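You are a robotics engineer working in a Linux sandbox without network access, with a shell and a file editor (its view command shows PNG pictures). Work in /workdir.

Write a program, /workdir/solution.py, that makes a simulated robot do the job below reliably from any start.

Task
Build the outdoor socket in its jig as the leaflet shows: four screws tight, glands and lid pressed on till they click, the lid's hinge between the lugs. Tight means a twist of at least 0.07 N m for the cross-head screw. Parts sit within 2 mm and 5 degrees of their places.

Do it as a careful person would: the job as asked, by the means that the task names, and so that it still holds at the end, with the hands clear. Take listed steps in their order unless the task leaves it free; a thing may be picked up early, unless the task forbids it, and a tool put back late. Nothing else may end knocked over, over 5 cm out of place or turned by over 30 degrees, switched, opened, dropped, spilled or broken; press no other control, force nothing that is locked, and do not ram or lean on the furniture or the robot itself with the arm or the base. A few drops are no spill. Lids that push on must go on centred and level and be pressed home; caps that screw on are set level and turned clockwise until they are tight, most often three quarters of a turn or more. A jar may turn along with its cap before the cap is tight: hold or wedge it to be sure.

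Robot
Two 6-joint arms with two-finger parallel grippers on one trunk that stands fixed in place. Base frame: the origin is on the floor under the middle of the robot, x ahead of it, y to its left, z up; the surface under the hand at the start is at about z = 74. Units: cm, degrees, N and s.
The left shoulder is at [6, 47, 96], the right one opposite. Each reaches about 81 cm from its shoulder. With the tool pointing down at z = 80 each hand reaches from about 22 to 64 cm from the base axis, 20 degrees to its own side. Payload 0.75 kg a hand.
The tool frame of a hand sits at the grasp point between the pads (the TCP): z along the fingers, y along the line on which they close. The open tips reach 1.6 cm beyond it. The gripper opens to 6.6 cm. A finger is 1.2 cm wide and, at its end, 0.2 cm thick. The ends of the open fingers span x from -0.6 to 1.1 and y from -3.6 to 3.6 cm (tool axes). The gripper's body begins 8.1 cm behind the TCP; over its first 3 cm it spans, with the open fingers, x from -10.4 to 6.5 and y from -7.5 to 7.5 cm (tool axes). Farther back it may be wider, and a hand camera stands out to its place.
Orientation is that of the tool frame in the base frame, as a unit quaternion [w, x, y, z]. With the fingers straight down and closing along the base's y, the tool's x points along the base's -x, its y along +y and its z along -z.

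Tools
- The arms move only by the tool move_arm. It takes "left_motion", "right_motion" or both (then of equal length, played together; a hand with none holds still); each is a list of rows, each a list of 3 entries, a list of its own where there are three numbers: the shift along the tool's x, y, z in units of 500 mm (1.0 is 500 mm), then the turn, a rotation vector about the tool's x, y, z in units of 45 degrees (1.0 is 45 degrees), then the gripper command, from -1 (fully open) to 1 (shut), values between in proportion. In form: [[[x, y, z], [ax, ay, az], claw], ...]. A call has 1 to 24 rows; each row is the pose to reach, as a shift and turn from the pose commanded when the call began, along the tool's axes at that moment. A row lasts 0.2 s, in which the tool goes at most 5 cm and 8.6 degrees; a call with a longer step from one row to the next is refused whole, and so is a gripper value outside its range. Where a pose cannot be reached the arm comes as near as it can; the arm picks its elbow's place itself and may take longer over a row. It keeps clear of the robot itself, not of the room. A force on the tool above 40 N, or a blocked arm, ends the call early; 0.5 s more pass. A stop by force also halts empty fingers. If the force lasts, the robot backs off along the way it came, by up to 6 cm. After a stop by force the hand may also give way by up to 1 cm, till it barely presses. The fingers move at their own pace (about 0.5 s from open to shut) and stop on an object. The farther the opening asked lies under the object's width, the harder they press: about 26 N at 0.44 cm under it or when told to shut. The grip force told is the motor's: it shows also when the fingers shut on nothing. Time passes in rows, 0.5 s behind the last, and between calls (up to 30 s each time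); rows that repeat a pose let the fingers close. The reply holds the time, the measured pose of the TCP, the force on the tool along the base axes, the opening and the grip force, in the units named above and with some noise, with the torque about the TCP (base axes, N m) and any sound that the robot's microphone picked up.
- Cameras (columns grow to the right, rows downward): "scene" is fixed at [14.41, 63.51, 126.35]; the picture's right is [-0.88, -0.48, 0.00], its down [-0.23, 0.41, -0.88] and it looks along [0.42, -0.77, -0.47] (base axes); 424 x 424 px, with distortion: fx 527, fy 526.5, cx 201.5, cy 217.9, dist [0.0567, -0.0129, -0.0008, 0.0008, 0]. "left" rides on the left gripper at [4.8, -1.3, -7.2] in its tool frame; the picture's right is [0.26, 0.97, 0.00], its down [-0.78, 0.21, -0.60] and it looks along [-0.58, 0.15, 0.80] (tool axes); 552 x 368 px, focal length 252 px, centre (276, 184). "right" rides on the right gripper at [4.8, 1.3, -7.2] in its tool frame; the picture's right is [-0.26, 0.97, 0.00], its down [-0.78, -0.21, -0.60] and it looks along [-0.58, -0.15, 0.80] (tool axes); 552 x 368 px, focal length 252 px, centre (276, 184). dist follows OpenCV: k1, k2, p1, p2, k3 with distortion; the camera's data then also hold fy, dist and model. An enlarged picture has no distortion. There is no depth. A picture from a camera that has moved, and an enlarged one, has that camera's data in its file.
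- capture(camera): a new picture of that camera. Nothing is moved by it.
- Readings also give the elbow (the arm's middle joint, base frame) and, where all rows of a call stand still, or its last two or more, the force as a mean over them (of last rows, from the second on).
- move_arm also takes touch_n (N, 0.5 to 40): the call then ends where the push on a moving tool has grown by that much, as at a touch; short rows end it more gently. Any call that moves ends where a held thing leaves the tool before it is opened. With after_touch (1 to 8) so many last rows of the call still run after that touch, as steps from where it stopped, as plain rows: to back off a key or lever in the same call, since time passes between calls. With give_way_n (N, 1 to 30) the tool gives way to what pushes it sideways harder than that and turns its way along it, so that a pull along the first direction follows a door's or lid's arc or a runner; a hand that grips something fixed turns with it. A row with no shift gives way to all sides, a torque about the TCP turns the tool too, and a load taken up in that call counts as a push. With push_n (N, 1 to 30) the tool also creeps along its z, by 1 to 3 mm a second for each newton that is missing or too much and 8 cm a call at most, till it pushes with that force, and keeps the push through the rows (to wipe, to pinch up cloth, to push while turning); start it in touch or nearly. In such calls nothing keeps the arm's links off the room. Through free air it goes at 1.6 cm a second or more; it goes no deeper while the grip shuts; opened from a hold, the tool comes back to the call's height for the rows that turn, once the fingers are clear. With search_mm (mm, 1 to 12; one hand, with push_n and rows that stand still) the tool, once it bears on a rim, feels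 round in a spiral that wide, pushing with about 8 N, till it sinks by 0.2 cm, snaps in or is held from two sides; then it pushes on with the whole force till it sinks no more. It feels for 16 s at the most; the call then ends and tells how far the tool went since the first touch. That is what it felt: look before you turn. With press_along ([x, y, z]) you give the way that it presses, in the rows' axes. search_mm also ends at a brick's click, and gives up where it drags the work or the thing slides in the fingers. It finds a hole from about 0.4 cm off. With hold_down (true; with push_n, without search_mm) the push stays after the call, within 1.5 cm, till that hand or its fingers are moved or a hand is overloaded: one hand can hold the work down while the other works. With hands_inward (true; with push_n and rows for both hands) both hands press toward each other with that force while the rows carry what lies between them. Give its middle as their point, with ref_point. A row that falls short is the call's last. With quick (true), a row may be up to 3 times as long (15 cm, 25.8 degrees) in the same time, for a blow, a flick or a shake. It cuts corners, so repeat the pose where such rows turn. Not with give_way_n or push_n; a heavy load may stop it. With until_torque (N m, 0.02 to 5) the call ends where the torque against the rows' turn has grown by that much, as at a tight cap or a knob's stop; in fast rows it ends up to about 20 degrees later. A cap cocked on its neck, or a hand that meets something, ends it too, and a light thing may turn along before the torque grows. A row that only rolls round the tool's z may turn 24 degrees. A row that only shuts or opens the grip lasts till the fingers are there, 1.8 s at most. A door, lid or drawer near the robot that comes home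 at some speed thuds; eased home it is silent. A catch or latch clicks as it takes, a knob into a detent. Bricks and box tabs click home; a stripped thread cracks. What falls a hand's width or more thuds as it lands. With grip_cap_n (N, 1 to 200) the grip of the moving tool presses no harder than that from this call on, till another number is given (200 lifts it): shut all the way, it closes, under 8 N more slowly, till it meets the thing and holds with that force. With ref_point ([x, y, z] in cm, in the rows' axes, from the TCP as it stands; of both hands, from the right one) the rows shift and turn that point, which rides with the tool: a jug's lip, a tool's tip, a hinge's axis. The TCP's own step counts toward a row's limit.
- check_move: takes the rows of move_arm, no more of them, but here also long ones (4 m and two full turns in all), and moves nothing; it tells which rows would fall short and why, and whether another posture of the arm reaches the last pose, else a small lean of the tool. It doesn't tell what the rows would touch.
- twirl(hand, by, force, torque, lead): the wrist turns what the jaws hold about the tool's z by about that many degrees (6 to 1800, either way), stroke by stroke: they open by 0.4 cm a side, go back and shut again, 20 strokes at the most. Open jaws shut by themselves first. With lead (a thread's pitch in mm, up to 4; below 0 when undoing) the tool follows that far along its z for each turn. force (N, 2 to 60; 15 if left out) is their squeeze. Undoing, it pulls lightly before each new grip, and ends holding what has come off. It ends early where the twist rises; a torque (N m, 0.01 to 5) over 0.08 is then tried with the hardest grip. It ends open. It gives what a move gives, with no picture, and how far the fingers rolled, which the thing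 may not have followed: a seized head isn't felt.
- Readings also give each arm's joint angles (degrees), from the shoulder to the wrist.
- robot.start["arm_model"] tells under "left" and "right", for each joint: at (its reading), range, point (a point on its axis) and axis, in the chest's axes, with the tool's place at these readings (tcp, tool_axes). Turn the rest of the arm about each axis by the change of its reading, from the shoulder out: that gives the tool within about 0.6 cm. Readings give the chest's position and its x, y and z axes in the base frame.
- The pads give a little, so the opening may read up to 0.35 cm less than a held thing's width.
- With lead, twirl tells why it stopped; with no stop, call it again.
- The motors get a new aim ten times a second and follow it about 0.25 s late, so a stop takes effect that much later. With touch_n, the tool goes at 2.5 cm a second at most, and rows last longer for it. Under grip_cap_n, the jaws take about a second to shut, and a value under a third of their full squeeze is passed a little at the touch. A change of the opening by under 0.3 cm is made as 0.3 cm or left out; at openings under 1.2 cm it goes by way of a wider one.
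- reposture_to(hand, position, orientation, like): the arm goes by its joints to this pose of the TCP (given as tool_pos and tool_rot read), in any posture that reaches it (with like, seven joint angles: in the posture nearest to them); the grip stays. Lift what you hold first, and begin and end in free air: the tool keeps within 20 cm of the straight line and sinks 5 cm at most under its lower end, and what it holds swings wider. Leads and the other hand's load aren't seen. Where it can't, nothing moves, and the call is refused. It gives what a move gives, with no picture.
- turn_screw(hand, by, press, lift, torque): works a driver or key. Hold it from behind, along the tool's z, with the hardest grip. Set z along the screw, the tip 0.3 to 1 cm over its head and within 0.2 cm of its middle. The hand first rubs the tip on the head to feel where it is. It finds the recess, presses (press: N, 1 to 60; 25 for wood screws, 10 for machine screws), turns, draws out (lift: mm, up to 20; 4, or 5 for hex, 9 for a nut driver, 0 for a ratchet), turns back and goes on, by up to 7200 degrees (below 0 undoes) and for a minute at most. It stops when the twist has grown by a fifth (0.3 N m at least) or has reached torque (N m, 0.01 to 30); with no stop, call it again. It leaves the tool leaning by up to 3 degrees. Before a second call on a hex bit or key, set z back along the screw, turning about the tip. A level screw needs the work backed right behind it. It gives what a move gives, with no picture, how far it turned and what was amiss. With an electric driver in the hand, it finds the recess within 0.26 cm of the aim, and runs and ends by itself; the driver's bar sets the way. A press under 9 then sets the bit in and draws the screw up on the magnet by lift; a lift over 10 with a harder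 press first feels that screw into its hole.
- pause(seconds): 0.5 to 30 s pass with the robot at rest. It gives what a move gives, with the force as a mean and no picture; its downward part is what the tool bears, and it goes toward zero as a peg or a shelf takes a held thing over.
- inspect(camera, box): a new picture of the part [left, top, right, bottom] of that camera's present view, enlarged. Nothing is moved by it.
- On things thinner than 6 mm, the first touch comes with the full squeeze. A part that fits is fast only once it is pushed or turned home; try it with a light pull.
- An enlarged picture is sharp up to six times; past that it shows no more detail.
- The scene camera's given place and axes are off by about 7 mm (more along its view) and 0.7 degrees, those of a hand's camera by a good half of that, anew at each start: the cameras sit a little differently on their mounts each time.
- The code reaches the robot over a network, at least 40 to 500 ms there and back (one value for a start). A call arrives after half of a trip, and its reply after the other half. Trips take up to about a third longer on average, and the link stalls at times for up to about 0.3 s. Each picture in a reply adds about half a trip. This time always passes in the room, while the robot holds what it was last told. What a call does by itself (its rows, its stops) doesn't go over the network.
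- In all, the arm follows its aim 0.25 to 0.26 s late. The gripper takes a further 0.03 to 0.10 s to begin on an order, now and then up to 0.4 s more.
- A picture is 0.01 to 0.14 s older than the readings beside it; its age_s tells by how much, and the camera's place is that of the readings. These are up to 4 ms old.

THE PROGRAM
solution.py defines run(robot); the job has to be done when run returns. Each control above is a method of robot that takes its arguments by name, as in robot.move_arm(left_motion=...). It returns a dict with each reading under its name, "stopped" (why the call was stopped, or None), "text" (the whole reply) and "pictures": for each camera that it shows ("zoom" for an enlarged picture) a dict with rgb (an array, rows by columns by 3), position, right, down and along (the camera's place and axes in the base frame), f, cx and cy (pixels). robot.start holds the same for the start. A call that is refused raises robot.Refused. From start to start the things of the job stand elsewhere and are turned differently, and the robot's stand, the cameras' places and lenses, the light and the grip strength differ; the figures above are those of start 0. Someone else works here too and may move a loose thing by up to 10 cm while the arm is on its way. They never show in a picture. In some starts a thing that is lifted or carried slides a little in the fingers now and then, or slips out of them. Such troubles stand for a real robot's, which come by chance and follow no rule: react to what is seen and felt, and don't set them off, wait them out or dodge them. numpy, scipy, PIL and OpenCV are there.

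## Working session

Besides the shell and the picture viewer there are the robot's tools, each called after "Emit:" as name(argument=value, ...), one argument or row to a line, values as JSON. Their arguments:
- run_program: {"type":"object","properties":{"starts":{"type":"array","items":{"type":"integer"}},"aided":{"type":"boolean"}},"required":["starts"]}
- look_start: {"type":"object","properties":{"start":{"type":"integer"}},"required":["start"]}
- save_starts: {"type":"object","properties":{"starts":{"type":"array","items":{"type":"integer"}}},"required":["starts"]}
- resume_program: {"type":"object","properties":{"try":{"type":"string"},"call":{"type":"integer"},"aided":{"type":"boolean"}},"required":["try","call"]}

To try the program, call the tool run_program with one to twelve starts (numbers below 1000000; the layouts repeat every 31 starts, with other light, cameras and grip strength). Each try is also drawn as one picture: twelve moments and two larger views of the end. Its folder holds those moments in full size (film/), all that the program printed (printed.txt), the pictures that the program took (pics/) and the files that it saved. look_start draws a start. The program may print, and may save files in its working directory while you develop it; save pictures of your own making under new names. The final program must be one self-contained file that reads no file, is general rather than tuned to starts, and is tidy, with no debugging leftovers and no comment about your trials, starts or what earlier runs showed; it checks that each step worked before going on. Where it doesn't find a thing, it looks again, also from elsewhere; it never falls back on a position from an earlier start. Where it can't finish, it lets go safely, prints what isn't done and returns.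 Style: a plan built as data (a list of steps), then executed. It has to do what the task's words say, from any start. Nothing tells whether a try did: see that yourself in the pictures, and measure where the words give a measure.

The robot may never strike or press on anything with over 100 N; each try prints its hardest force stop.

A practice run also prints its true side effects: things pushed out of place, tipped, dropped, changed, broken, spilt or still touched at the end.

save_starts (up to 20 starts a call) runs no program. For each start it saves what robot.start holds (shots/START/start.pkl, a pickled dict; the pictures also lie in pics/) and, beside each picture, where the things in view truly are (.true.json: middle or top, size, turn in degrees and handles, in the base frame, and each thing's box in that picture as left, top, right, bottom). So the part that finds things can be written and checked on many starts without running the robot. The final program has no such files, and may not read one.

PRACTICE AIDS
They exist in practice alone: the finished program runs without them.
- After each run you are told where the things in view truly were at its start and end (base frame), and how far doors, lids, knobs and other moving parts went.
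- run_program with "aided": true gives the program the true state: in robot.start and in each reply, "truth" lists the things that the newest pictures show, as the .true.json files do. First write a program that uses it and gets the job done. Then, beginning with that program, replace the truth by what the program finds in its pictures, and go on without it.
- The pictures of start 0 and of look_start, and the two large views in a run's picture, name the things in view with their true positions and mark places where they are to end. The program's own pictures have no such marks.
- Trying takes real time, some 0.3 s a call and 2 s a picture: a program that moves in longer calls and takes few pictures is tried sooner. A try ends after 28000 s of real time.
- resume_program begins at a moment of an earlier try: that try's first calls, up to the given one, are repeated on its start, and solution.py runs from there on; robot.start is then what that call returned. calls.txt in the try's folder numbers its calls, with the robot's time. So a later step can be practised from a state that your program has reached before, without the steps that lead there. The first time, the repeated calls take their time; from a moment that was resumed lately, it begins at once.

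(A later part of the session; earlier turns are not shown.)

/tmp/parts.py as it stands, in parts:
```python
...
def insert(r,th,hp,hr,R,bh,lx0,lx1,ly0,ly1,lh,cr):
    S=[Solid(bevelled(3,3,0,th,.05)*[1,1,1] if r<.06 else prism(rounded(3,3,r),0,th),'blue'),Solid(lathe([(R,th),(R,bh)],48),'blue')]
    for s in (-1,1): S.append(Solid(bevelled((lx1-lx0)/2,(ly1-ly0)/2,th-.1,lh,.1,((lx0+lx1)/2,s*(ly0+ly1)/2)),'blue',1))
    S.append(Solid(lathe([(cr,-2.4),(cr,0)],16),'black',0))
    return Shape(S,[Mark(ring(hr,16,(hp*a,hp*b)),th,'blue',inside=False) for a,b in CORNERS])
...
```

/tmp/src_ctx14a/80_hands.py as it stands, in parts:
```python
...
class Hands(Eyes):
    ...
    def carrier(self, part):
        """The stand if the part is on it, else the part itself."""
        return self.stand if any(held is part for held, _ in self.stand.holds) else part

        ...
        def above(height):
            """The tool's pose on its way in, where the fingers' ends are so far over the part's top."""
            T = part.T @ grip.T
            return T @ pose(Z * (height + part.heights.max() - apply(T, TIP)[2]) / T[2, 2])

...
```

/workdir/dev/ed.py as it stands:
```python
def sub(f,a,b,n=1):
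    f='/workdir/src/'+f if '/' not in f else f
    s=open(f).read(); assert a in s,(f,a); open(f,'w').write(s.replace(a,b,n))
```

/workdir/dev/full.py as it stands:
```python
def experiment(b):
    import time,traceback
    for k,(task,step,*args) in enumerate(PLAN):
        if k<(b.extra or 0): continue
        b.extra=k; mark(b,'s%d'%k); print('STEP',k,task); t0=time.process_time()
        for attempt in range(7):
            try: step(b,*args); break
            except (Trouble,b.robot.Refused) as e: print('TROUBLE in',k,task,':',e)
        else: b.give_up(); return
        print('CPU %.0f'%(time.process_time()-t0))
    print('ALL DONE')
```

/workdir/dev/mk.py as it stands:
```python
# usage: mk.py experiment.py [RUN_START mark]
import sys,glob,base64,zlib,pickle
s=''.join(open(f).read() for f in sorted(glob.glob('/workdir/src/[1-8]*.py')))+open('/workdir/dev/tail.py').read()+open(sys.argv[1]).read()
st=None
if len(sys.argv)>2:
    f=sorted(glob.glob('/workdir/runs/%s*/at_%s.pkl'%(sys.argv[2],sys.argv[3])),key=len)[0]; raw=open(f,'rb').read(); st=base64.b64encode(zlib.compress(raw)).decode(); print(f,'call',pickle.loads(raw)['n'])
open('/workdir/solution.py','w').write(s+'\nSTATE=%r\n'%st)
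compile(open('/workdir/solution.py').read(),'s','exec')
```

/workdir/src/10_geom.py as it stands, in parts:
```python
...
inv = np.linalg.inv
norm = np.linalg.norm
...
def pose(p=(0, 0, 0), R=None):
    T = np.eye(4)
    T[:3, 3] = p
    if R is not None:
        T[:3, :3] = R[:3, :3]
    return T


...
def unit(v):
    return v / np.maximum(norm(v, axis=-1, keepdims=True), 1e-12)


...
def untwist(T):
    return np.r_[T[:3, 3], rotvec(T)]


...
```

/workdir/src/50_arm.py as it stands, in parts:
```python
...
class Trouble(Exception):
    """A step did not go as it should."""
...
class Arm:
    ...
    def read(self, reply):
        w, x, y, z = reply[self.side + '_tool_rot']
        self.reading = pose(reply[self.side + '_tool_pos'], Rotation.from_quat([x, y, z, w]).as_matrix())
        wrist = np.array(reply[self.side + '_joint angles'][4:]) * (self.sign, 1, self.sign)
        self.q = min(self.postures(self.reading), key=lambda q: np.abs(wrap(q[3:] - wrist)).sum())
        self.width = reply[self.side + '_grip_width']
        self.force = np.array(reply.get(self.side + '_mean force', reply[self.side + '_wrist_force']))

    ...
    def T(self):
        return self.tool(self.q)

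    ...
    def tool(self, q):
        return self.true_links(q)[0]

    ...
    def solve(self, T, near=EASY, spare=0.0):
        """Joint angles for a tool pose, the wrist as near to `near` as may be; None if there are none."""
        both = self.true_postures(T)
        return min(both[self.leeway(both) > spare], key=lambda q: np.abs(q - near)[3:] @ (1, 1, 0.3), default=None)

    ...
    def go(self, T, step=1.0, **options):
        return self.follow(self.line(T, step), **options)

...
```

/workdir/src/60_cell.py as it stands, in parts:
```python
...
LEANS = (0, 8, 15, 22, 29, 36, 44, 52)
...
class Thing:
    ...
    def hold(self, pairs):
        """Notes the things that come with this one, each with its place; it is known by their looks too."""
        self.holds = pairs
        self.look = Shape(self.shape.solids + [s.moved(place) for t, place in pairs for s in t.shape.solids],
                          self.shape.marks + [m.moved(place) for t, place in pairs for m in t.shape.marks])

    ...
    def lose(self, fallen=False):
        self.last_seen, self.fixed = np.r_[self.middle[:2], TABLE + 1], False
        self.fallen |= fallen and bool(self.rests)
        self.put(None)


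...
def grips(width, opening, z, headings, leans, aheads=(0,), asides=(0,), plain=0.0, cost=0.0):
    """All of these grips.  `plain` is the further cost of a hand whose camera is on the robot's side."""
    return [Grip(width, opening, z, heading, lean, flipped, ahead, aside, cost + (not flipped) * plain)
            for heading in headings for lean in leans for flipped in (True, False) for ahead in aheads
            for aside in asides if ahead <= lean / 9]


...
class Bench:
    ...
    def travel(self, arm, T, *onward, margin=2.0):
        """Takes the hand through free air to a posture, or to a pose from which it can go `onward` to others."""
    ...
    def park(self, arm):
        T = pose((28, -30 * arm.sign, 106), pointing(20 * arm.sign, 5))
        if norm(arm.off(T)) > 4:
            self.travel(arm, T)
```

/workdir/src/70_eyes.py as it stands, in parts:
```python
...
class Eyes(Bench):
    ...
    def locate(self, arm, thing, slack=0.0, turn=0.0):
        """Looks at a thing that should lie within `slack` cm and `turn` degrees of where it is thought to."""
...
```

```bash
cd /workdir; export OMP_NUM_THREADS=1 OPENBLAS_NUM_THREADS=1; cp -r src /tmp/src_ctx15a; cat dev/ed.py; cat > /tmp/e1.py <<'EOF'
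import sys; sys.path.insert(0,'/workdir/dev')
from ed import sub
sub('60_cell', '''        goal = way[0]
        other = self.other(arm)
        if norm(np.linspace(arm.T, arm.tool(goal), 6)[1:, :3, 3] - other.T[:3, 3], axis=1).min() < 32 and not other.held:
            self.park(other)
        for path''', '''        other = self.other(arm)
        if norm(np.linspace(arm.T, arm.tool(way[0]), 6)[1:, :3, 3] - other.T[:3, 3], axis=1).min() < 32 and not other.held:
            self.park(other)
        self.transit(arm, way[0], margin)

    def transit(self, arm, goal, margin):
        for path''')
sub('60_cell', '''            self.travel(arm, T)''', '''            self.transit(arm, arm.solve(T), 2.0)''')
sub('60_cell', "grips(3.4, 4.6, 0.6, (90, 270), LEANS), 0.9", "grips(3.4, 4.6, 0.6, (90, 270), LEANS, cost=1.0), 0.9")
sub('80_hands', '''            arm.go(above(2))
            return False''', '''            arm.go(above(2))
            part.fallen = True
            return False''')
sub('70_eyes', '''        lost = [t.name for t in things if t.T is None]
        if lost:
            raise Trouble('could not find the ' + ', the '.join(lost))''', '''        lost = [t for t in things if t.T is None]
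        for thing in lost:
            thing.fallen = bool(thing.rests) and thing.last_seen is not None
        if lost:
            raise Trouble('could not find the ' + ', the '.join(t.name for t in lost))''')
sub('85_job', '''        off = untwist(inv(seat) @ seen)
''', '''        sight = (seen - arm.T @ arm.camera)[:3, 3]
        misjudged = np.clip((seat - seen)[:3, 3] @ unit(sight), *np.array([-0.0008, 0.0008]) * (sight @ sight))
        off = untwist(inv(seat) @ pose(misjudged * unit(sight)) @ seen)
''')
EOF
python3 /tmp/e1.py; grep -n "fallen" src/*.py | cut -c1-170; python3 dev/mk.py dev/full.py
```

```text
def sub(f,a,b,n=1):
    f='/workdir/src/'+f if '/' not in f else f
    s=open(f).read(); assert a in s,(f,a); open(f,'w').write(s.replace(a,b,n))
src/50_arm.py:229:                lost.lose(fallen=True)
src/60_cell.py:20:        self.fixed = self.fallen = False
src/60_cell.py:64:    def lose(self, fallen=False):
src/60_cell.py:66:        self.fallen |= fallen and bool(self.rests)
src/70_eyes.py:96:        sway = 0.1 if thing.fixed else 6 if thing.fallen else 1
src/70_eyes.py:167:        hidden = (owner >= 0) & ~np.isin(material, [MATERIAL[m] for m in CONTRASTS[thing.colour] if thing.fallen])
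src/70_eyes.py:176:        if thing.fallen:
src/70_eyes.py:186:        if thing.fallen:
src/70_eyes.py:189:        while len(found) < 5 and patch.max() > (0.05 if thing.fallen else 0.09):
src/70_eyes.py:234:        """Looks for a thing that may have fallen on any of its sides, and on top of something."""
src/70_eyes.py:287:                (self.recover if thing.fallen else self.discover)(arm, pic, thing)
src/80_hands.py:183:        part.T, part.fallen = levelled(pose(np.r_[part.T[:2, 3], T[2, 3]], part.T), T[2, :3]), True
src/83_driver.py:106:        goal, part.fallen = self.clearing(arm, part), True
src/85_job.py:147:            part.lose(fallen=True)Traceback (most recent call last):
  File "/tmp/e1.py", line 3, in <module>
    sub('60_cell', '''        goal = way[0]
    ~~~^^^^^^^^^^^^^^^^^^^^^^^^^^^^^^^^^^^^
            other = self.other(arm)
            ^^^^^^^^^^^^^^^^^^^^^^^
    ...<7 lines>...
        def transit(self, arm, goal, margin):
        ^^^^^^^^^^^^^^^^^^^^^^^^^^^^^^^^^^^^^
            for path''')
            ^^^^^^^^^^^^
  File "/workdir/dev/ed.py", line 3, in sub
    s=open(f).read(); assert a in s,(f,a); open(f,'w').write(s.replace(a,b,n))
      ~~~~^^^
FileNotFoundError: [Errno 2] No such file or directory: '/workdir/src/60_cell'
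```

```bash
cd /workdir; export OMP_NUM_THREADS=1 OPENBLAS_NUM_THREADS=1; cat > dev/ed.py <<'EOF'
def sub(f,a,b,n=1):
    f='/workdir/src/'+f if '/' not in f else f
    if not f.endswith('.py'): f+='.py'
    s=open(f).read(); assert a in s,(f,a); open(f,'w').write(s.replace(a,b,n))
EOF
cat >> /tmp/e1.py <<'EOF'
sub('80_hands', '''        if not (self.locate(arm, carrier, 1.0, 8) and (carrier is part or self.locate(arm, part, 0.4, 8))):
            carrier.lose()
            return False
''', '''        if not self.locate(arm, carrier, 1.0, 8):
            carrier.lose()
            return False
        if carrier is not part and not self.locate(arm, part, 0.4, 8):
            if part.fallen:
                self.detach(part)
            self.carrier(part).lose()
            return False
''')
sub('80_hands', '''        for thing in self.things:
            thing.hold([h for h in thing.holds if thing is not part and h[0] is not part])
''', '''        self.detach(part)
''')
sub('80_hands', '''    def holder(self, thing):''', '''    def detach(self, part):
        """Notes that a part no longer goes with any other thing."""
        for thing in self.things:
            thing.hold([h for h in thing.holds if thing is not part and h[0] is not part])

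    def holder(self, thing):''')
EOF
python3 /tmp/e1.py; python3 dev/mk.py dev/full.py
```

```text
(no output)
```

Emit:
run_program(
  starts=[6,13,14,17,18,7,16,131,132,133,134,135],
  aided=true,
)

```text
start 6: the program ran to its end; ended at 1097 s after 689 calls; force stops 0; side effects: none; picture: runs/062_start6/film.png
truly, at the start (base frame, cm): large socket box middle [51.3, 11.2, 76.5], turned 176.0 degrees; terminal strip middle [39.4, 8.5, 74.7], turned -20.0 degrees; large gasket middle [35.2, 23.2, 75.4], turned -61.0 degrees; large socket insert middle [62.7, 8.0, 76.2], turned 77.0 degrees; large cable gland middle [40.0, -16.5, 75.5], turned 105.0 degrees; large cable gland middle [41.9, -23.4, 75.5], turned 105.0 degrees; cross-head screw middle [35.5, -15.8, 75.2], turned 105.0 degrees; cross-head screw middle [36.4, -19.3, 75.2], turned 105.0 degrees; cross-head screw middle [37.4, -22.8, 75.2], turned 105.0 degrees; cross-head screw middle [38.3, -26.2, 75.2], turned 105.0 degrees; large socket lid middle [61.5, 21.3, 74.6], turned 141.0 degrees; screw stand middle [39.1, -20.6, 74.6], turned -75.0 degrees; gasket rest middle [35.2, 23.2, 74.6], turned -61.0 degrees; electric cross screwdriver middle [65.1, -25.2, 89.9], turned -120.0 degrees; cross screwdriver middle [61.0, -32.5, 84.1], turned -120.0 degrees; way bar (green end pushed in: it drives in; red: o middle [64.7, -25.0, 84.8], slid to 0.5 (shut -0.5, open 0.5)
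truly, at the end (base frame, cm): large socket box middle [50.4, -5.0, 77.9], turned -89.0 degrees; terminal strip middle [50.3, -5.0, 76.4], turned 1.0 degrees; large gasket middle [50.4, -5.0, 80.5], turned -90.0 degrees; large socket insert middle [38.2, -9.8, 76.6], turned 80.0 degrees; large cable gland middle [50.3, -1.7, 77.3], turned -179.0 degrees; large cable gland middle [50.4, -8.3, 77.3], turned -179.0 degrees; cross-head screw middle [35.4, -15.6, 75.2], turned 105.0 degrees; cross-head screw middle [36.3, -19.1, 75.2], turned 105.0 degrees; cross-head screw middle [37.3, -22.5, 75.2], turned 105.0 degrees; cross-head screw middle [38.2, -26.0, 75.2], turned 105.0 degrees; large socket lid middle [61.5, 21.3, 74.6], turned 141.0 degrees; gasket rest middle [35.1, 23.2, 74.6], turned -61.0 degrees; screw stand middle [39.0, -20.3, 74.6], turned -75.0 degrees; spring clip middle [45.4, 43.4, 77.7], turned -90.0 degrees; spring clip middle [45.4, 47.8, 77.7], turned -90.0 degrees; cross screwdriver middle [61.0, -32.5, 84.1], turned -120.0 degrees
truly, parts that move: way bar (green end pushed in: it drives in; red: o slides from -5 (shut) to 5 (open) mm: 5 at the start, 5 to 5 on the way, 5 at the end; electric cross screwdriver shaft turns from 0 (shut) to 360 (open) degrees: -0 at the start, -326.9 to 1.6 on the way, -325.9 at the end
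TROUBLE in 9 set the insert on the gasket : the insert slipped out of the fingers
TROUBLE in 9 set the insert on the gasket : the insert slipped out of the fingers
TROUBLE in 9 set the insert on the gasket : there is no room to move the insert to
TROUBLE in 9 set the insert on the gasket : the driver does not go into the tool block
TROUBLE in 9 set the insert on the gasket : there is no room to move the insert to
TROUBLE in 9 set the insert on the gasket : the driver is not where it was
TROUBLE in 9 set the insert on the gasket : there is no room to move the insert to

start 13: the program ran to its end; ended at 399 s after 221 calls; force stops 0; side effects: os box is still touched; picture: runs/062_start13/film.png
truly, at the start (base frame, cm): large socket box middle [50.4, 9.2, 76.5], turned -70.0 degrees; terminal strip middle [34.0, 29.6, 74.7], turned -116.0 degrees; large gasket middle [39.8, 19.0, 75.4], turned -82.0 degrees; large socket insert middle [38.8, 6.7, 76.2], turned 143.0 degrees; large cable gland middle [47.0, -19.9, 75.5], turned 86.0 degrees; large cable gland middle [46.5, -27.0, 75.5], turned 86.0 degrees; cross-head screw middle [42.9, -17.8, 75.2], turned 86.0 degrees; cross-head screw middle [42.7, -21.3, 75.2], turned 86.0 degrees; cross-head screw middle [42.4, -24.9, 75.2], turned 86.0 degrees; cross-head screw middle [42.2, -28.5, 75.2], turned 86.0 degrees; large socket lid middle [62.4, 15.6, 74.6], turned 136.0 degrees; screw stand middle [44.7, -23.4, 74.6], turned -94.0 degrees; electric cross screwdriver middle [61.2, -19.1, 89.9], turned -90.0 degrees; gasket rest middle [39.8, 19.0, 74.6], turned -82.0 degrees; way bar (green end pushed in: it drives in; red: o middle [60.7, -19.1, 84.8], slid to 0.5 (shut -0.5, open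 0.5); cross screwdriver middle [61.3, -27.4, 84.1], turned -90.0 degrees
truly, at the end (base frame, cm): large socket box middle [27.4, -30.6, 104.3], turned -74.0 degrees; terminal strip middle [29.5, -30.7, 103.9], turned 179.0 degrees; large gasket middle [39.8, 19.0, 75.4], turned -82.0 degrees; large socket insert middle [47.2, 10.0, 76.2], turned 145.0 degrees; large cable gland middle [47.0, -19.9, 75.5], turned 86.0 degrees; large cable gland middle [46.5, -27.0, 75.5], turned 86.0 degrees; cross-head screw middle [42.9, -17.8, 75.2], turned 86.0 degrees; large socket lid middle [62.4, 15.6, 74.6], turned 136.0 degrees; gasket rest middle [39.8, 19.0, 74.6], turned -82.0 degrees; spring clip middle [45.4, 43.4, 77.7], turned -90.0 degrees; screw stand middle [44.7, -23.4, 74.6], turned -94.0 degrees; spring clip middle [45.4, 47.8, 77.7], turned -90.0 degrees; electric cross screwdriver middle [62.6, -17.1, 89.9], turned -81.0 degrees; cross screwdriver middle [62.9, -26.0, 84.1], turned -111.0 degrees; pillar thumb nut middle [45.4, 52.2, 76.7], turned 90.0 degrees; peg strip middle [45.4, 50.0, 75.1], turned -90.0 degrees
truly, parts that move: way bar (green end pushed in: it drives in; red: o slides from -5 (shut) to 5 (open) mm: 5 at the start, 5 to 5 on the way, 5 at the end; electric cross screwdriver shaft turns from 0 (shut) to 360 (open) degrees: -0 at the start, -0.6 to -0 on the way, -0.6 at the end
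TROUBLE in 4 lay the terminal strip into the box : the right arm cannot go straight to where it should
TROUBLE in 4 lay the terminal strip into the box : the driver is not where it was
TROUBLE in 4 lay the terminal strip into the box : the right arm does not reach where it should
TROUBLE in 4 lay the terminal strip into the box : the right arm does not reach where it should
TROUBLE in 4 lay the terminal strip into the box : the right arm does not reach where it should
TROUBLE in 4 lay the terminal strip into the box : the right arm does not reach where it should
TROUBLE in 4 lay the terminal strip into the box : the right arm does not reach where it should

start 14: the program ran to its end; ended at 1626 s after 995 calls; force stops 0; side effects: none; picture: runs/062_start14/film.png
truly, at the start (base frame, cm): large socket box middle [37.6, 3.3, 76.5], turned 36.0 degrees; terminal strip middle [58.9, 5.9, 74.7], turned -68.0 degrees; large gasket middle [46.7, 27.1, 75.4], turned -81.0 degrees; large socket insert middle [39.5, 16.9, 76.2], turned 11.0 degrees; large cable gland middle [41.5, -18.2, 75.5], turned 64.0 degrees; large cable gland middle [38.3, -24.6, 75.5], turned 64.0 degrees; large socket lid middle [56.8, 17.2, 74.6], turned -67.0 degrees; gasket rest middle [46.7, 27.1, 74.6], turned -81.0 degrees; screw stand middle [38.0, -20.6, 74.6], turned -116.0 degrees; electric cross screwdriver middle [62.0, -20.3, 89.9], turned -89.0 degrees; spring clip middle [45.4, 43.4, 77.7], turned -90.0 degrees; way bar (green end pushed in: it drives in; red: o middle [61.5, -20.3, 84.8], slid to 0.5 (shut -0.5, open 0.5); spring clip middle [45.4, 47.8, 77.7], turned -90.0 degrees; cross screwdriver middle [62.3, -28.6, 84.1], turned -89.0 degrees
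truly, at the end (base frame, cm): large socket box middle [50.5, -4.9, 77.9], turned 90.0 degrees; terminal strip middle [50.4, -5.0, 76.4], turned 180.0 degrees; large gasket middle [50.5, -4.9, 80.5], turned -180.0 degrees; large socket insert middle [50.6, -4.9, 79.9], turned -90.0 degrees; large cable gland middle [50.5, -1.7, 77.3], turned 0.0 degrees; large cable gland middle [50.5, -8.2, 77.3], turned 180.0 degrees; cross-head screw middle [52.7, -2.7, 80.4], turned -114.0 degrees; cross-head screw middle [52.7, -7.2, 80.4], turned -162.0 degrees; cross-head screw middle [48.2, -2.7, 80.4], turned 102.0 degrees; cross-head screw middle [48.2, -7.2, 80.4], turned 112.0 degrees; large socket lid middle [50.4, -4.9, 81.6], turned -89.0 degrees; screw stand middle [37.9, -20.5, 74.6], turned -116.0 degrees; spring clip middle [45.4, 43.4, 77.7], turned -90.0 degrees; gasket rest middle [46.6, 27.0, 74.6], turned -81.0 degrees; spring clip middle [45.4, 47.8, 77.7], turned -90.0 degrees; electric cross screwdriver middle [62.0, -20.3, 89.9], turned -89.0 degrees
truly, parts that move: way bar (green end pushed in: it drives in; red: o slides from -5 (shut) to 5 (open) mm: 5 at the start, 5 to 5 on the way, 5 at the end; electric cross screwdriver shaft turns from 0 (shut) to 360 (open) degrees: -0 at the start, -9445.2 to 0.6 on the way, -9444.1 at the end
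ALL DONE

start 17: the program ran to its end; ended at 1431 s after 884 calls; force stops 0; side effects: none; picture: runs/062_start17/film.png
truly, at the start (base frame, cm): large socket box middle [37.1, 7.0, 76.5], turned 173.0 degrees; terminal strip middle [36.0, -5.3, 74.7], turned -89.0 degrees; large gasket middle [38.4, 21.4, 75.4], turned -92.0 degrees; large socket insert middle [25.8, 16.9, 76.2], turned 119.0 degrees; large cable gland middle [42.0, -23.5, 75.5], turned 86.0 degrees; large cable gland middle [41.6, -30.7, 75.5], turned 86.0 degrees; cross-head screw middle [38.0, -21.4, 75.2], turned 86.0 degrees; cross-head screw middle [37.7, -25.0, 75.2], turned 86.0 degrees; cross-head screw middle [37.5, -28.6, 75.2], turned 86.0 degrees; cross-head screw middle [37.3, -32.2, 75.2], turned 86.0 degrees; large socket lid middle [52.9, 19.7, 74.6], turned 172.0 degrees; gasket rest middle [38.4, 21.4, 74.6], turned -92.0 degrees; screw stand middle [39.8, -27.1, 74.6], turned -94.0 degrees; electric cross screwdriver middle [63.1, -25.4, 89.9], turned -110.0 degrees; way bar (green end pushed in: it drives in; red: o middle [62.6, -25.2, 84.8], slid to 0.5 (shut -0.5, open 0.5); cross screwdriver middle [60.3, -33.3, 84.1], turned -110.0 degrees
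truly, at the end (base frame, cm): large socket box middle [50.4, -5.0, 77.9], turned 90.0 degrees; terminal strip middle [50.4, -5.0, 76.4], turned 0.0 degrees; large gasket middle [50.4, -5.0, 80.5], turned -90.0 degrees; large socket insert middle [50.5, -5.0, 79.9], turned -90.0 degrees; large cable gland middle [50.4, -1.8, 77.3], turned 0.0 degrees; large cable gland middle [50.4, -8.3, 77.3], turned 180.0 degrees; cross-head screw middle [52.7, -2.8, 80.4], turned 171.0 degrees; cross-head screw middle [52.7, -7.3, 80.4], turned -154.0 degrees; cross-head screw middle [48.1, -2.8, 80.4], turned 145.0 degrees; cross-head screw middle [48.1, -7.3, 80.4], turned 72.0 degrees; large socket lid middle [50.4, -5.0, 81.6], turned -90.0 degrees; screw stand middle [39.8, -27.0, 74.6], turned -94.0 degrees; gasket rest middle [38.3, 21.5, 74.6], turned -92.0 degrees; spring clip middle [45.4, 43.4, 77.7], turned -90.0 degrees; spring clip middle [45.4, 47.8, 77.7], turned -90.0 degrees; cross screwdriver middle [60.3, -33.3, 84.1], turned -110.0 degrees
truly, parts that move: way bar (green end pushed in: it drives in; red: o slides from -5 (shut) to 5 (open) mm: 5 at the start, 5 to 5 on the way, 5 at the end; electric cross screwdriver shaft turns from 0 (shut) to 360 (open) degrees: -0 at the start, -9491.2 to -0 on the way, -9490.6 at the end
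TROUBLE in 9 set the insert on the gasket : the left arm cannot go straight to where it should
TROUBLE in 9 set the insert on the gasket : the left arm does not reach where it should
TROUBLE in 18 put the driver back : the driver does not go into the tool block
ALL DONE

start 18: the program ran to its end; ended at 1486 s after 882 calls; force stops 0; side effects: none; picture: runs/062_start18/film.png
truly, at the start (base frame, cm): large socket box middle [41.2, 9.0, 76.5], turned 131.0 degrees; terminal strip middle [38.4, -3.5, 74.7], turned 76.0 degrees; large gasket middle [44.5, 32.6, 75.4], turned -95.0 degrees; large socket insert middle [36.5, -11.1, 76.2], turned 169.0 degrees; large cable gland middle [45.9, -25.0, 75.5], turned 96.0 degrees; large cable gland middle [46.6, -32.2, 75.5], turned 96.0 degrees; cross-head screw middle [41.6, -23.6, 75.2], turned 96.0 degrees; cross-head screw middle [41.9, -27.2, 75.2], turned 96.0 degrees; large socket lid middle [46.6, 22.0, 74.6], turned 105.0 degrees; electric cross screwdriver middle [60.5, -20.8, 89.9], turned -88.0 degrees; way bar (green end pushed in: it drives in; red: o middle [60.0, -20.8, 84.8], slid to 0.5 (shut -0.5, open 0.5); screw stand middle [44.3, -28.9, 74.6], turned -84.0 degrees; cross screwdriver middle [60.8, -29.1, 84.1], turned -88.0 degrees; electric cross screwdriver shaft middle [60.5, -20.8, 79.5], turned to -0.0 degrees (shut 0.0, open 360.0); tool block middle [60.7, -25.0, 77.5], turned -88.0 degrees; gasket rest middle [44.5, 32.6, 74.6], turned -95.0 degrees
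truly, at the end (base frame, cm): large socket box middle [50.4, -5.0, 77.9], turned 90.0 degrees; terminal strip middle [50.4, -5.1, 76.4], turned 0.0 degrees; large gasket middle [50.4, -5.0, 80.5], turned -180.0 degrees; large socket insert middle [50.5, -5.0, 79.9], turned -90.0 degrees; large cable gland middle [50.4, -1.8, 77.3], turned 0.0 degrees; large cable gland middle [50.4, -8.3, 77.3], turned 0.0 degrees; cross-head screw middle [52.7, -2.8, 80.4], turned 171.0 degrees; cross-head screw middle [52.7, -7.3, 80.4], turned -121.0 degrees; cross-head screw middle [48.1, -2.8, 80.4], turned 155.0 degrees; cross-head screw middle [48.1, -7.3, 80.4], turned 164.0 degrees; large socket lid middle [50.4, -5.0, 81.6], turned -89.0 degrees; screw stand middle [44.5, -28.7, 74.6], turned -86.0 degrees; spring clip middle [45.4, 43.4, 77.7], turned -90.0 degrees; gasket rest middle [44.5, 32.7, 74.6], turned -94.0 degrees; spring clip middle [45.4, 47.8, 77.7], turned -90.0 degrees; electric cross screwdriver middle [60.7, -20.7, 89.9], turned -89.0 degrees
truly, parts that move: way bar (green end pushed in: it drives in; red: o slides from -5 (shut) to 5 (open) mm: 5 at the start, 5 to 5 on the way, 5 at the end; electric cross screwdriver shaft turns from 0 (shut) to 360 (open) degrees: -0 at the start, -9520.5 to 1 on the way, -9520.5 at the end
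TROUBLE in 18 put the driver back : the driver does not go into the tool block
ALL DONE

start 7: the program ran to its end; ended at 1824 s after 1093 calls; force stops 0; side effects: none; picture: runs/062_start7/film.png
truly, at the start (base frame, cm): large socket box middle [46.7, 11.4, 76.5], turned -57.0 degrees; terminal strip middle [32.0, 15.6, 74.7], turned -89.0 degrees; large gasket middle [37.9, 23.6, 75.4], turned -89.0 degrees; large socket insert middle [58.7, -6.4, 76.3], turned 58.0 degrees; large cable gland middle [41.8, -17.9, 75.5], turned 60.0 degrees; large cable gland middle [38.2, -24.2, 75.5], turned 60.0 degrees; cross-head screw middle [39.1, -14.3, 75.2], turned 60.0 degrees; cross-head screw middle [37.3, -17.4, 75.2], turned 60.0 degrees; cross-head screw middle [35.5, -20.5, 75.2], turned 60.0 degrees; cross-head screw middle [33.6, -23.6, 75.2], turned 60.0 degrees; large socket lid middle [48.4, 24.6, 74.6], turned -127.0 degrees; screw stand middle [38.2, -20.1, 74.6], turned -120.0 degrees; electric cross screwdriver middle [59.7, -25.3, 89.9], turned -68.0 degrees; way bar (green end pushed in: it drives in; red: o middle [59.3, -25.5, 84.8], slid to 0.5 (shut -0.5, open 0.5); gasket rest middle [37.9, 23.6, 74.6], turned -89.0 degrees; electric cross screwdriver shaft middle [59.7, -25.3, 79.5], turned to -0.0 degrees (shut 0.0, open 360.0)
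truly, at the end (base frame, cm): large socket box middle [50.4, -5.0, 77.9], turned -90.0 degrees; terminal strip middle [50.4, -4.9, 76.4], turned 180.0 degrees; large gasket middle [50.5, -5.0, 80.5], turned -180.0 degrees; large socket insert middle [50.5, -5.0, 79.9], turned -90.0 degrees; large cable gland middle [50.4, -1.7, 77.3], turned 0.0 degrees; large cable gland middle [50.4, -8.2, 77.3], turned 180.0 degrees; cross-head screw middle [52.7, -2.7, 80.4], turned -71.0 degrees; cross-head screw middle [52.7, -7.2, 80.4], turned -12.0 degrees; cross-head screw middle [48.1, -2.7, 80.4], turned 107.0 degrees; cross-head screw middle [48.1, -7.2, 80.4], turned 22.0 degrees; large socket lid middle [50.4, -5.0, 81.6], turned -90.0 degrees; gasket rest middle [37.8, 23.6, 74.6], turned -89.0 degrees; screw stand middle [38.0, -19.9, 74.6], turned -121.0 degrees; electric cross screwdriver middle [59.8, -25.1, 89.9], turned -83.0 degrees; spring clip middle [45.4, 43.4, 77.7], turned -90.0 degrees; spring clip middle [45.4, 47.8, 77.7], turned -90.0 degrees
truly, parts that move: way bar (green end pushed in: it drives in; red: o slides from -5 (shut) to 5 (open) mm: 5 at the start, 5 to 5 on the way, 5 at the end; electric cross screwdriver shaft turns from 0 (shut) to 360 (open) degrees: -0 at the start, -9529.5 to -0 on the way, -9528.3 at the end
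ALL DONE

start 16: the program ran to its end; ended at 1770 s after 1078 calls; force stops 0; side effects: none; picture: runs/062_start16/film.png
truly, at the start (base frame, cm): large socket box middle [30.8, 3.9, 76.5], turned 41.0 degrees; terminal strip middle [50.5, 17.3, 74.7], turned -91.0 degrees; large gasket middle [38.2, 30.4, 75.4], turned -73.0 degrees; large socket insert middle [59.6, -10.0, 76.2], turned 35.0 degrees; large cable gland middle [43.3, -19.3, 75.5], turned 69.0 degrees; large cable gland middle [40.7, -26.1, 75.5], turned 69.0 degrees; cross-head screw middle [40.0, -16.2, 75.2], turned 69.0 degrees; cross-head screw middle [38.7, -19.5, 75.2], turned 69.0 degrees; cross-head screw middle [37.4, -22.9, 75.2], turned 69.0 degrees; cross-head screw middle [36.2, -26.3, 75.2], turned 69.0 degrees; large socket lid middle [55.9, 9.6, 74.6], turned 80.0 degrees; electric cross screwdriver middle [58.7, -22.6, 89.9], turned -78.0 degrees; way bar (green end pushed in: it drives in; red: o middle [58.2, -22.7, 84.8], slid to 0.5 (shut -0.5, open 0.5); screw stand middle [40.1, -22.1, 74.6], turned -111.0 degrees; cross screwdriver middle [60.6, -30.8, 84.1], turned -78.0 degrees; gasket rest middle [38.2, 30.4, 74.6], turned -73.0 degrees
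truly, at the end (base frame, cm): large socket box middle [50.4, -5.0, 77.9], turned 90.0 degrees; terminal strip middle [50.4, -5.0, 76.4], turned 0.0 degrees; large gasket middle [50.4, -5.0, 80.5], turned 180.0 degrees; large socket insert middle [50.5, -5.0, 79.9], turned -90.0 degrees; large cable gland middle [50.4, -1.7, 77.3], turned -180.0 degrees; large cable gland middle [50.4, -8.2, 77.3], turned -180.0 degrees; cross-head screw middle [52.7, -2.7, 80.4], turned -80.0 degrees; cross-head screw middle [52.7, -7.2, 80.4], turned -145.0 degrees; cross-head screw middle [48.1, -2.7, 80.4], turned 114.0 degrees; cross-head screw middle [48.1, -7.2, 80.4], turned 122.0 degrees; large socket lid middle [50.4, -5.0, 81.6], turned -90.0 degrees; gasket rest middle [38.1, 30.5, 74.6], turned -73.0 degrees; screw stand middle [40.1, -21.8, 74.6], turned -112.0 degrees; electric cross screwdriver middle [58.8, -22.4, 89.9], turned -90.0 degrees; spring clip middle [45.4, 43.4, 77.7], turned -90.0 degrees; spring clip middle [45.4, 47.8, 77.7], turned -90.0 degrees
truly, parts that move: way bar (green end pushed in: it drives in; red: o slides from -5 (shut) to 5 (open) mm: 5 at the start, 5 to 5 on the way, 5 at the end; electric cross screwdriver shaft turns from 0 (shut) to 360 (open) degrees: -0 at the start, -9561.5 to -0 on the way, -9561.5 at the end
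TROUBLE in 3 set the box into the jig : the box slipped out of the fingers
TROUBLE in 4 lay the terminal strip into the box : the terminal strip slipped out of the fingers
TROUBLE in 7 press in the left gland : the left gland does not go in
TROUBLE in 7 press in the left gland : the left gland slipped out of the fingers
ALL DONE

start 131: the program ran to its end; ended at 1464 s after 801 calls; force stops 0; side effects: none; picture: runs/062_start131/film.png
truly, at the start (base frame, cm): large socket box middle [46.7, 11.4, 76.5], turned -56.0 degrees; terminal strip middle [32.0, 15.6, 74.7], turned -89.0 degrees; large gasket middle [37.9, 23.6, 75.4], turned -89.0 degrees; large socket insert middle [58.7, -6.3, 76.3], turned 58.0 degrees; large cable gland middle [41.8, -17.9, 75.5], turned 60.0 degrees; large cable gland middle [38.2, -24.1, 75.5], turned 60.0 degrees; cross-head screw middle [39.1, -14.3, 75.2], turned 60.0 degrees; cross-head screw middle [37.3, -17.4, 75.2], turned 60.0 degrees; cross-head screw middle [35.5, -20.5, 75.2], turned 60.0 degrees; cross-head screw middle [33.7, -23.6, 75.2], turned 60.0 degrees; large socket lid middle [48.4, 24.6, 74.6], turned -127.0 degrees; electric cross screwdriver middle [59.7, -25.3, 89.9], turned -68.0 degrees; screw stand middle [38.2, -20.1, 74.6], turned -120.0 degrees; way bar (green end pushed in: it drives in; red: o middle [59.3, -25.5, 84.8], slid to 0.5 (shut -0.5, open 0.5); gasket rest middle [37.9, 23.6, 74.6], turned -89.0 degrees; electric cross screwdriver shaft middle [59.8, -25.2, 79.5], turned to -0.0 degrees (shut 0.0, open 360.0)
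truly, at the end (base frame, cm): large socket box middle [50.5, -5.0, 77.9], turned -90.0 degrees; terminal strip middle [50.4, -5.0, 76.4], turned 180.0 degrees; large gasket middle [50.4, -5.0, 80.5], turned -180.0 degrees; large socket insert middle [50.6, -5.0, 79.9], turned -90.0 degrees; large cable gland middle [50.5, -1.7, 77.3], turned 0.0 degrees; cross-head screw middle [52.7, -2.7, 80.8], turned 98.0 degrees; cross-head screw middle [52.7, -7.3, 80.8], turned 172.0 degrees; cross-head screw middle [36.9, -19.8, 75.6], turned 64.0 degrees; large socket lid middle [48.4, 24.6, 74.6], turned -127.0 degrees; gasket rest middle [37.8, 23.6, 74.6], turned -89.0 degrees; screw stand middle [38.0, -20.1, 74.6], turned -121.0 degrees; electric cross screwdriver middle [59.9, -25.5, 89.9], turned -148.0 degrees; spring clip middle [45.4, 43.4, 77.7], turned -90.0 degrees; spring clip middle [45.4, 47.8, 77.7], turned -90.0 degrees; way bar (green end pushed in: it drives in; red: o middle [59.6, -24.9, 84.9], slid to 0.5 (shut -0.5, open 0.5); cross screwdriver middle [62.7, -33.0, 84.1], turned -68.0 degrees
truly, parts that move: way bar (green end pushed in: it drives in; red: o slides from -5 (shut) to 5 (open) mm: 5 at the start, 5 to 5 on the way, 5 at the end; electric cross screwdriver shaft turns from 0 (shut) to 360 (open) degrees: -0 at the start, -173.6 to -0 on the way, -166.4 at the end
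TROUBLE in 13 stand screw 4 in its hole : the screw 4 slipped out of the fingers
TROUBLE in 13 stand screw 4 in its hole : the screw 4 does not show
TROUBLE in 13 stand screw 4 in its hole : the screw 4 does not show
TROUBLE in 13 stand screw 4 in its hole : the driver is not where it was
TROUBLE in 13 stand screw 4 in its hole : the right arm does not reach where it should
TROUBLE in 13 stand screw 4 in its hole : the right arm does not reach where it should
TROUBLE in 13 stand screw 4 in its hole : the right arm does not reach where it should

start 132: the program ran to its end; ended at 1742 s after 1030 calls; force stops 0; side effects: none; picture: runs/062_start132/film.png
truly, at the start (base frame, cm): large socket box middle [31.9, 14.3, 76.5], turned 67.0 degrees; terminal strip middle [38.8, -10.5, 74.7], turned 63.0 degrees; large gasket middle [49.7, 27.6, 75.4], turned -81.0 degrees; large socket insert middle [49.4, 7.4, 76.2], turned -54.0 degrees; large cable gland middle [42.0, -23.4, 75.5], turned 108.0 degrees; large cable gland middle [44.2, -30.2, 75.5], turned 108.0 degrees; large socket lid middle [61.0, 19.2, 74.6], turned -19.0 degrees; gasket rest middle [49.7, 27.6, 74.6], turned -81.0 degrees; spring clip middle [50.4, 38.4, 77.7], turned -90.0 degrees; screw stand middle [41.2, -27.5, 74.6], turned -72.0 degrees; spring clip middle [50.4, 42.8, 77.7], turned -90.0 degrees; electric cross screwdriver middle [63.9, -22.3, 89.9], turned -76.0 degrees; terminal cover middle [60.9, 34.5, 75.0], turned -90.0 degrees
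truly, at the end (base frame, cm): large socket box middle [55.4, -10.0, 77.9], turned -90.0 degrees; terminal strip middle [55.4, -10.0, 76.4], turned 180.0 degrees; large gasket middle [55.4, -10.0, 80.5], turned -90.0 degrees; large socket insert middle [55.5, -10.0, 79.9], turned -90.0 degrees; large cable gland middle [55.4, -6.8, 77.3], turned 180.0 degrees; large cable gland middle [55.4, -13.3, 77.3], turned 0.0 degrees; cross-head screw middle [57.7, -7.8, 80.4], turned 168.0 degrees; cross-head screw middle [57.7, -12.3, 80.4], turned 138.0 degrees; cross-head screw middle [53.1, -7.8, 80.4], turned 155.0 degrees; cross-head screw middle [53.1, -12.3, 80.4], turned 74.0 degrees; large socket lid middle [55.4, -10.0, 81.6], turned -89.0 degrees; screw stand middle [41.1, -27.4, 74.6], turned -74.0 degrees; spring clip middle [50.4, 38.4, 77.7], turned -90.0 degrees; spring clip middle [50.4, 42.8, 77.7], turned -90.0 degrees; gasket rest middle [49.6, 27.7, 74.6], turned -81.0 degrees; electric cross screwdriver middle [64.2, -22.2, 89.9], turned -84.0 degrees
truly, parts that move: way bar (green end pushed in: it drives in; red: o slides from -5 (shut) to 5 (open) mm: 5 at the start, 5 to 5 on the way, 5 at the end; electric cross screwdriver shaft turns from 0 (shut) to 360 (open) degrees: -0 at the start, -9636.5 to -0 on the way, -9636.5 at the end
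ALL DONE

start 133: the program ran to its end; ended at 1660 s after 1017 calls; force stops 0; side effects: none; picture: runs/062_start133/film.png
truly, at the start (base frame, cm): large socket box middle [41.6, 6.7, 76.5], turned -118.0 degrees; terminal strip middle [46.5, 25.5, 74.7], turned -41.0 degrees; large gasket middle [55.6, 13.3, 75.4], turned -114.0 degrees; large socket insert middle [34.9, -15.0, 76.2], turned 78.0 degrees; large cable gland middle [43.4, -31.7, 75.5], turned 57.0 degrees; large cable gland middle [39.5, -37.7, 75.5], turned 57.0 degrees; cross-head screw middle [40.9, -27.8, 75.2], turned 57.0 degrees; cross-head screw middle [38.9, -30.9, 75.2], turned 57.0 degrees; cross-head screw middle [37.0, -33.9, 75.2], turned 57.0 degrees; cross-head screw middle [35.0, -36.9, 75.2], turned 57.0 degrees; large socket lid middle [59.2, -4.6, 74.6], turned 54.0 degrees; electric cross screwdriver middle [57.5, -32.9, 89.9], turned -88.0 degrees; way bar (green end pushed in: it drives in; red: o middle [57.0, -32.9, 84.8], slid to 0.5 (shut -0.5, open 0.5); cross screwdriver middle [57.8, -41.2, 84.1], turned -88.0 degrees; screw stand middle [39.7, -33.6, 74.6], turned -123.0 degrees; electric cross screwdriver shaft middle [57.5, -32.9, 79.5], turned to -0.0 degrees (shut 0.0, open 360.0)
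truly, at the end (base frame, cm): large socket box middle [50.4, -15.0, 77.9], turned 90.0 degrees; terminal strip middle [50.3, -15.0, 76.4], turned 1.0 degrees; large gasket middle [50.4, -15.0, 80.5], turned -90.0 degrees; large socket insert middle [50.5, -15.0, 79.9], turned -90.0 degrees; large cable gland middle [50.4, -11.8, 77.3], turned 180.0 degrees; large cable gland middle [50.3, -18.3, 77.3], turned 180.0 degrees; cross-head screw middle [52.6, -12.8, 80.4], turned -167.0 degrees; cross-head screw middle [52.6, -17.3, 80.4], turned 148.0 degrees; cross-head screw middle [48.1, -12.8, 80.4], turned -54.0 degrees; cross-head screw middle [48.1, -17.3, 80.4], turned 66.0 degrees; large socket lid middle [50.3, -15.0, 81.6], turned -90.0 degrees; spring clip middle [45.4, 33.4, 77.7], turned -90.0 degrees; screw stand middle [40.2, -33.5, 74.6], turned -124.0 degrees; electric cross screwdriver middle [57.7, -32.8, 89.9], turned -92.0 degrees; spring clip middle [45.4, 37.8, 77.7], turned -90.0 degrees; pillar thumb nut middle [45.4, 42.2, 76.7], turned 90.0 degrees
truly, parts that move: way bar (green end pushed in: it drives in; red: o slides from -5 (shut) to 5 (open) mm: 5 at the start, 5 to 5 on the way, 5 at the end; electric cross screwdriver shaft turns from 0 (shut) to 360 (open) degrees: -0 at the start, -9711 to 0.5 on the way, -9711 at the end
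TROUBLE in 8 lay the gasket on the box : the gasket slipped out of the fingers
TROUBLE in 8 lay the gasket on the box : the gasket slipped out of the fingers
TROUBLE in 19 press the lid on : the driver does not go into the tool block
ALL DONE

start 134: the program ran to its end; ended at 1944 s after 998 calls; force stops 0; side effects: none; picture: runs/062_start134/film.png
truly, at the start (base frame, cm): large socket box middle [33.5, -5.6, 76.5], turned 41.0 degrees; terminal strip middle [61.4, 1.9, 74.7], turned -78.0 degrees; large gasket middle [43.7, 33.1, 75.4], turned -89.0 degrees; large socket insert middle [52.3, 8.3, 76.2], turned 1.0 degrees; large cable gland middle [51.5, -21.2, 75.5], turned 88.0 degrees; large cable gland middle [51.2, -28.4, 75.5], turned 88.0 degrees; cross-head screw middle [47.3, -19.3, 75.2], turned 88.0 degrees; large socket lid middle [60.2, 26.1, 74.6], turned -86.0 degrees; electric cross screwdriver middle [61.1, -21.2, 89.9], turned -96.0 degrees; gasket rest middle [43.7, 33.1, 74.6], turned -89.0 degrees; way bar (green end pushed in: it drives in; red: o middle [60.6, -21.1, 84.8], slid to 0.5 (shut -0.5, open 0.5); screw stand middle [49.3, -24.8, 74.6], turned -92.0 degrees; cross screwdriver middle [60.3, -29.5, 84.1], turned -96.0 degrees; electric cross screwdriver shaft middle [61.1, -21.2, 79.5], turned to -0.0 degrees (shut 0.0, open 360.0); spring clip middle [45.4, 43.4, 77.7], turned -90.0 degrees; tool block middle [60.7, -25.4, 77.5], turned -96.0 degrees
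truly, at the end (base frame, cm): large socket box middle [50.5, -5.1, 77.9], turned 90.0 degrees; terminal strip middle [50.4, -5.1, 76.4], turned -180.0 degrees; large gasket middle [50.4, -5.0, 80.5], turned -90.0 degrees; large socket insert middle [50.5, -5.1, 79.9], turned -90.0 degrees; large cable gland middle [50.5, -1.8, 77.3], turned 0.0 degrees; large cable gland middle [50.4, -8.3, 77.3], turned 0.0 degrees; cross-head screw middle [52.7, -2.8, 80.4], turned -53.0 degrees; cross-head screw middle [52.7, -7.3, 80.4], turned -18.0 degrees; cross-head screw middle [48.2, -2.8, 80.4], turned 7.0 degrees; cross-head screw middle [48.2, -7.3, 80.4], turned -82.0 degrees; large socket lid middle [50.4, -5.1, 81.6], turned -89.0 degrees; gasket rest middle [43.7, 33.1, 74.6], turned -89.0 degrees; spring clip middle [45.4, 43.4, 77.7], turned -90.0 degrees; spring clip middle [45.4, 47.8, 77.7], turned -90.0 degrees; cross screwdriver middle [60.1, -29.5, 84.1], turned -95.0 degrees; electric cross screwdriver middle [61.3, -21.0, 89.9], turned -98.0 degrees
truly, parts that move: way bar (green end pushed in: it drives in; red: o slides from -5 (shut) to 5 (open) mm: 5 at the start, 5 to 5 on the way, 5 at the end; electric cross screwdriver shaft turns from 0 (shut) to 360 (open) degrees: -0 at the start, -9695 to 2.2 on the way, -9694.6 at the end
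TROUBLE in 4 lay the terminal strip into the box : the terminal strip slipped out of the fingers
ALL DONE

start 135: the program ran to its end; ended at 1690 s after 935 calls; force stops 0; side effects: none; picture: runs/062_start135/film.png
truly, at the start (base frame, cm): large socket box middle [48.7, 5.2, 76.5], turned -105.0 degrees; terminal strip middle [37.7, 18.7, 74.7], turned 130.0 degrees; large gasket middle [46.9, 23.8, 75.4], turned -66.0 degrees; large socket insert middle [39.4, -22.7, 76.2], turned -21.0 degrees; large cable gland middle [54.1, -24.3, 75.5], turned 87.0 degrees; large cable gland middle [53.7, -31.5, 75.5], turned 87.0 degrees; cross-head screw middle [50.0, -22.3, 75.2], turned 87.0 degrees; cross-head screw middle [49.8, -25.9, 75.2], turned 87.0 degrees; cross-head screw middle [49.6, -29.5, 75.2], turned 87.0 degrees; cross-head screw middle [49.4, -33.1, 75.2], turned 87.0 degrees; large socket lid middle [59.5, 15.1, 74.6], turned 176.0 degrees; electric cross screwdriver middle [62.1, -27.5, 89.9], turned -90.0 degrees; way bar (green end pushed in: it drives in; red: o middle [61.6, -27.5, 84.8], slid to 0.5 (shut -0.5, open 0.5); screw stand middle [51.9, -27.9, 74.6], turned -93.0 degrees; cross screwdriver middle [62.2, -35.8, 84.1], turned -90.0 degrees; electric cross screwdriver shaft middle [62.2, -27.5, 79.5], turned to -0.0 degrees (shut 0.0, open 360.0)
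truly, at the end (base frame, cm): large socket box middle [50.4, -10.0, 77.9], turned -90.0 degrees; terminal strip middle [50.4, -9.9, 76.4], turned -1.0 degrees; large gasket middle [50.4, -10.0, 80.5], turned -90.0 degrees; large socket insert middle [50.5, -10.0, 79.9], turned -90.0 degrees; large cable gland middle [50.4, -6.7, 77.3], turned 0.0 degrees; large cable gland middle [50.4, -13.2, 77.3], turned 0.0 degrees; cross-head screw middle [52.7, -7.7, 80.4], turned -96.0 degrees; cross-head screw middle [52.6, -12.3, 80.4], turned -64.0 degrees; cross-head screw middle [48.1, -7.7, 80.4], turned -126.0 degrees; cross-head screw middle [48.1, -12.2, 80.4], turned -114.0 degrees; large socket lid middle [50.4, -10.0, 81.6], turned -90.0 degrees; spring clip middle [45.4, 38.4, 77.7], turned -90.0 degrees; spring clip middle [45.4, 42.8, 77.7], turned -90.0 degrees; gasket rest middle [46.9, 23.8, 74.6], turned -67.0 degrees; pillar thumb nut middle [45.4, 47.2, 76.7], turned 90.0 degrees; electric cross screwdriver middle [62.0, -27.3, 89.9], turned -93.0 degrees
truly, parts that move: way bar (green end pushed in: it drives in; red: o slides from -5 (shut) to 5 (open) mm: 5 at the start, 5 to 5 on the way, 5 at the end; electric cross screwdriver shaft turns from 0 (shut) to 360 (open) degrees: -0 at the start, -9492.9 to 0.1 on the way, -9492.1 at the end
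ALL DONE
```

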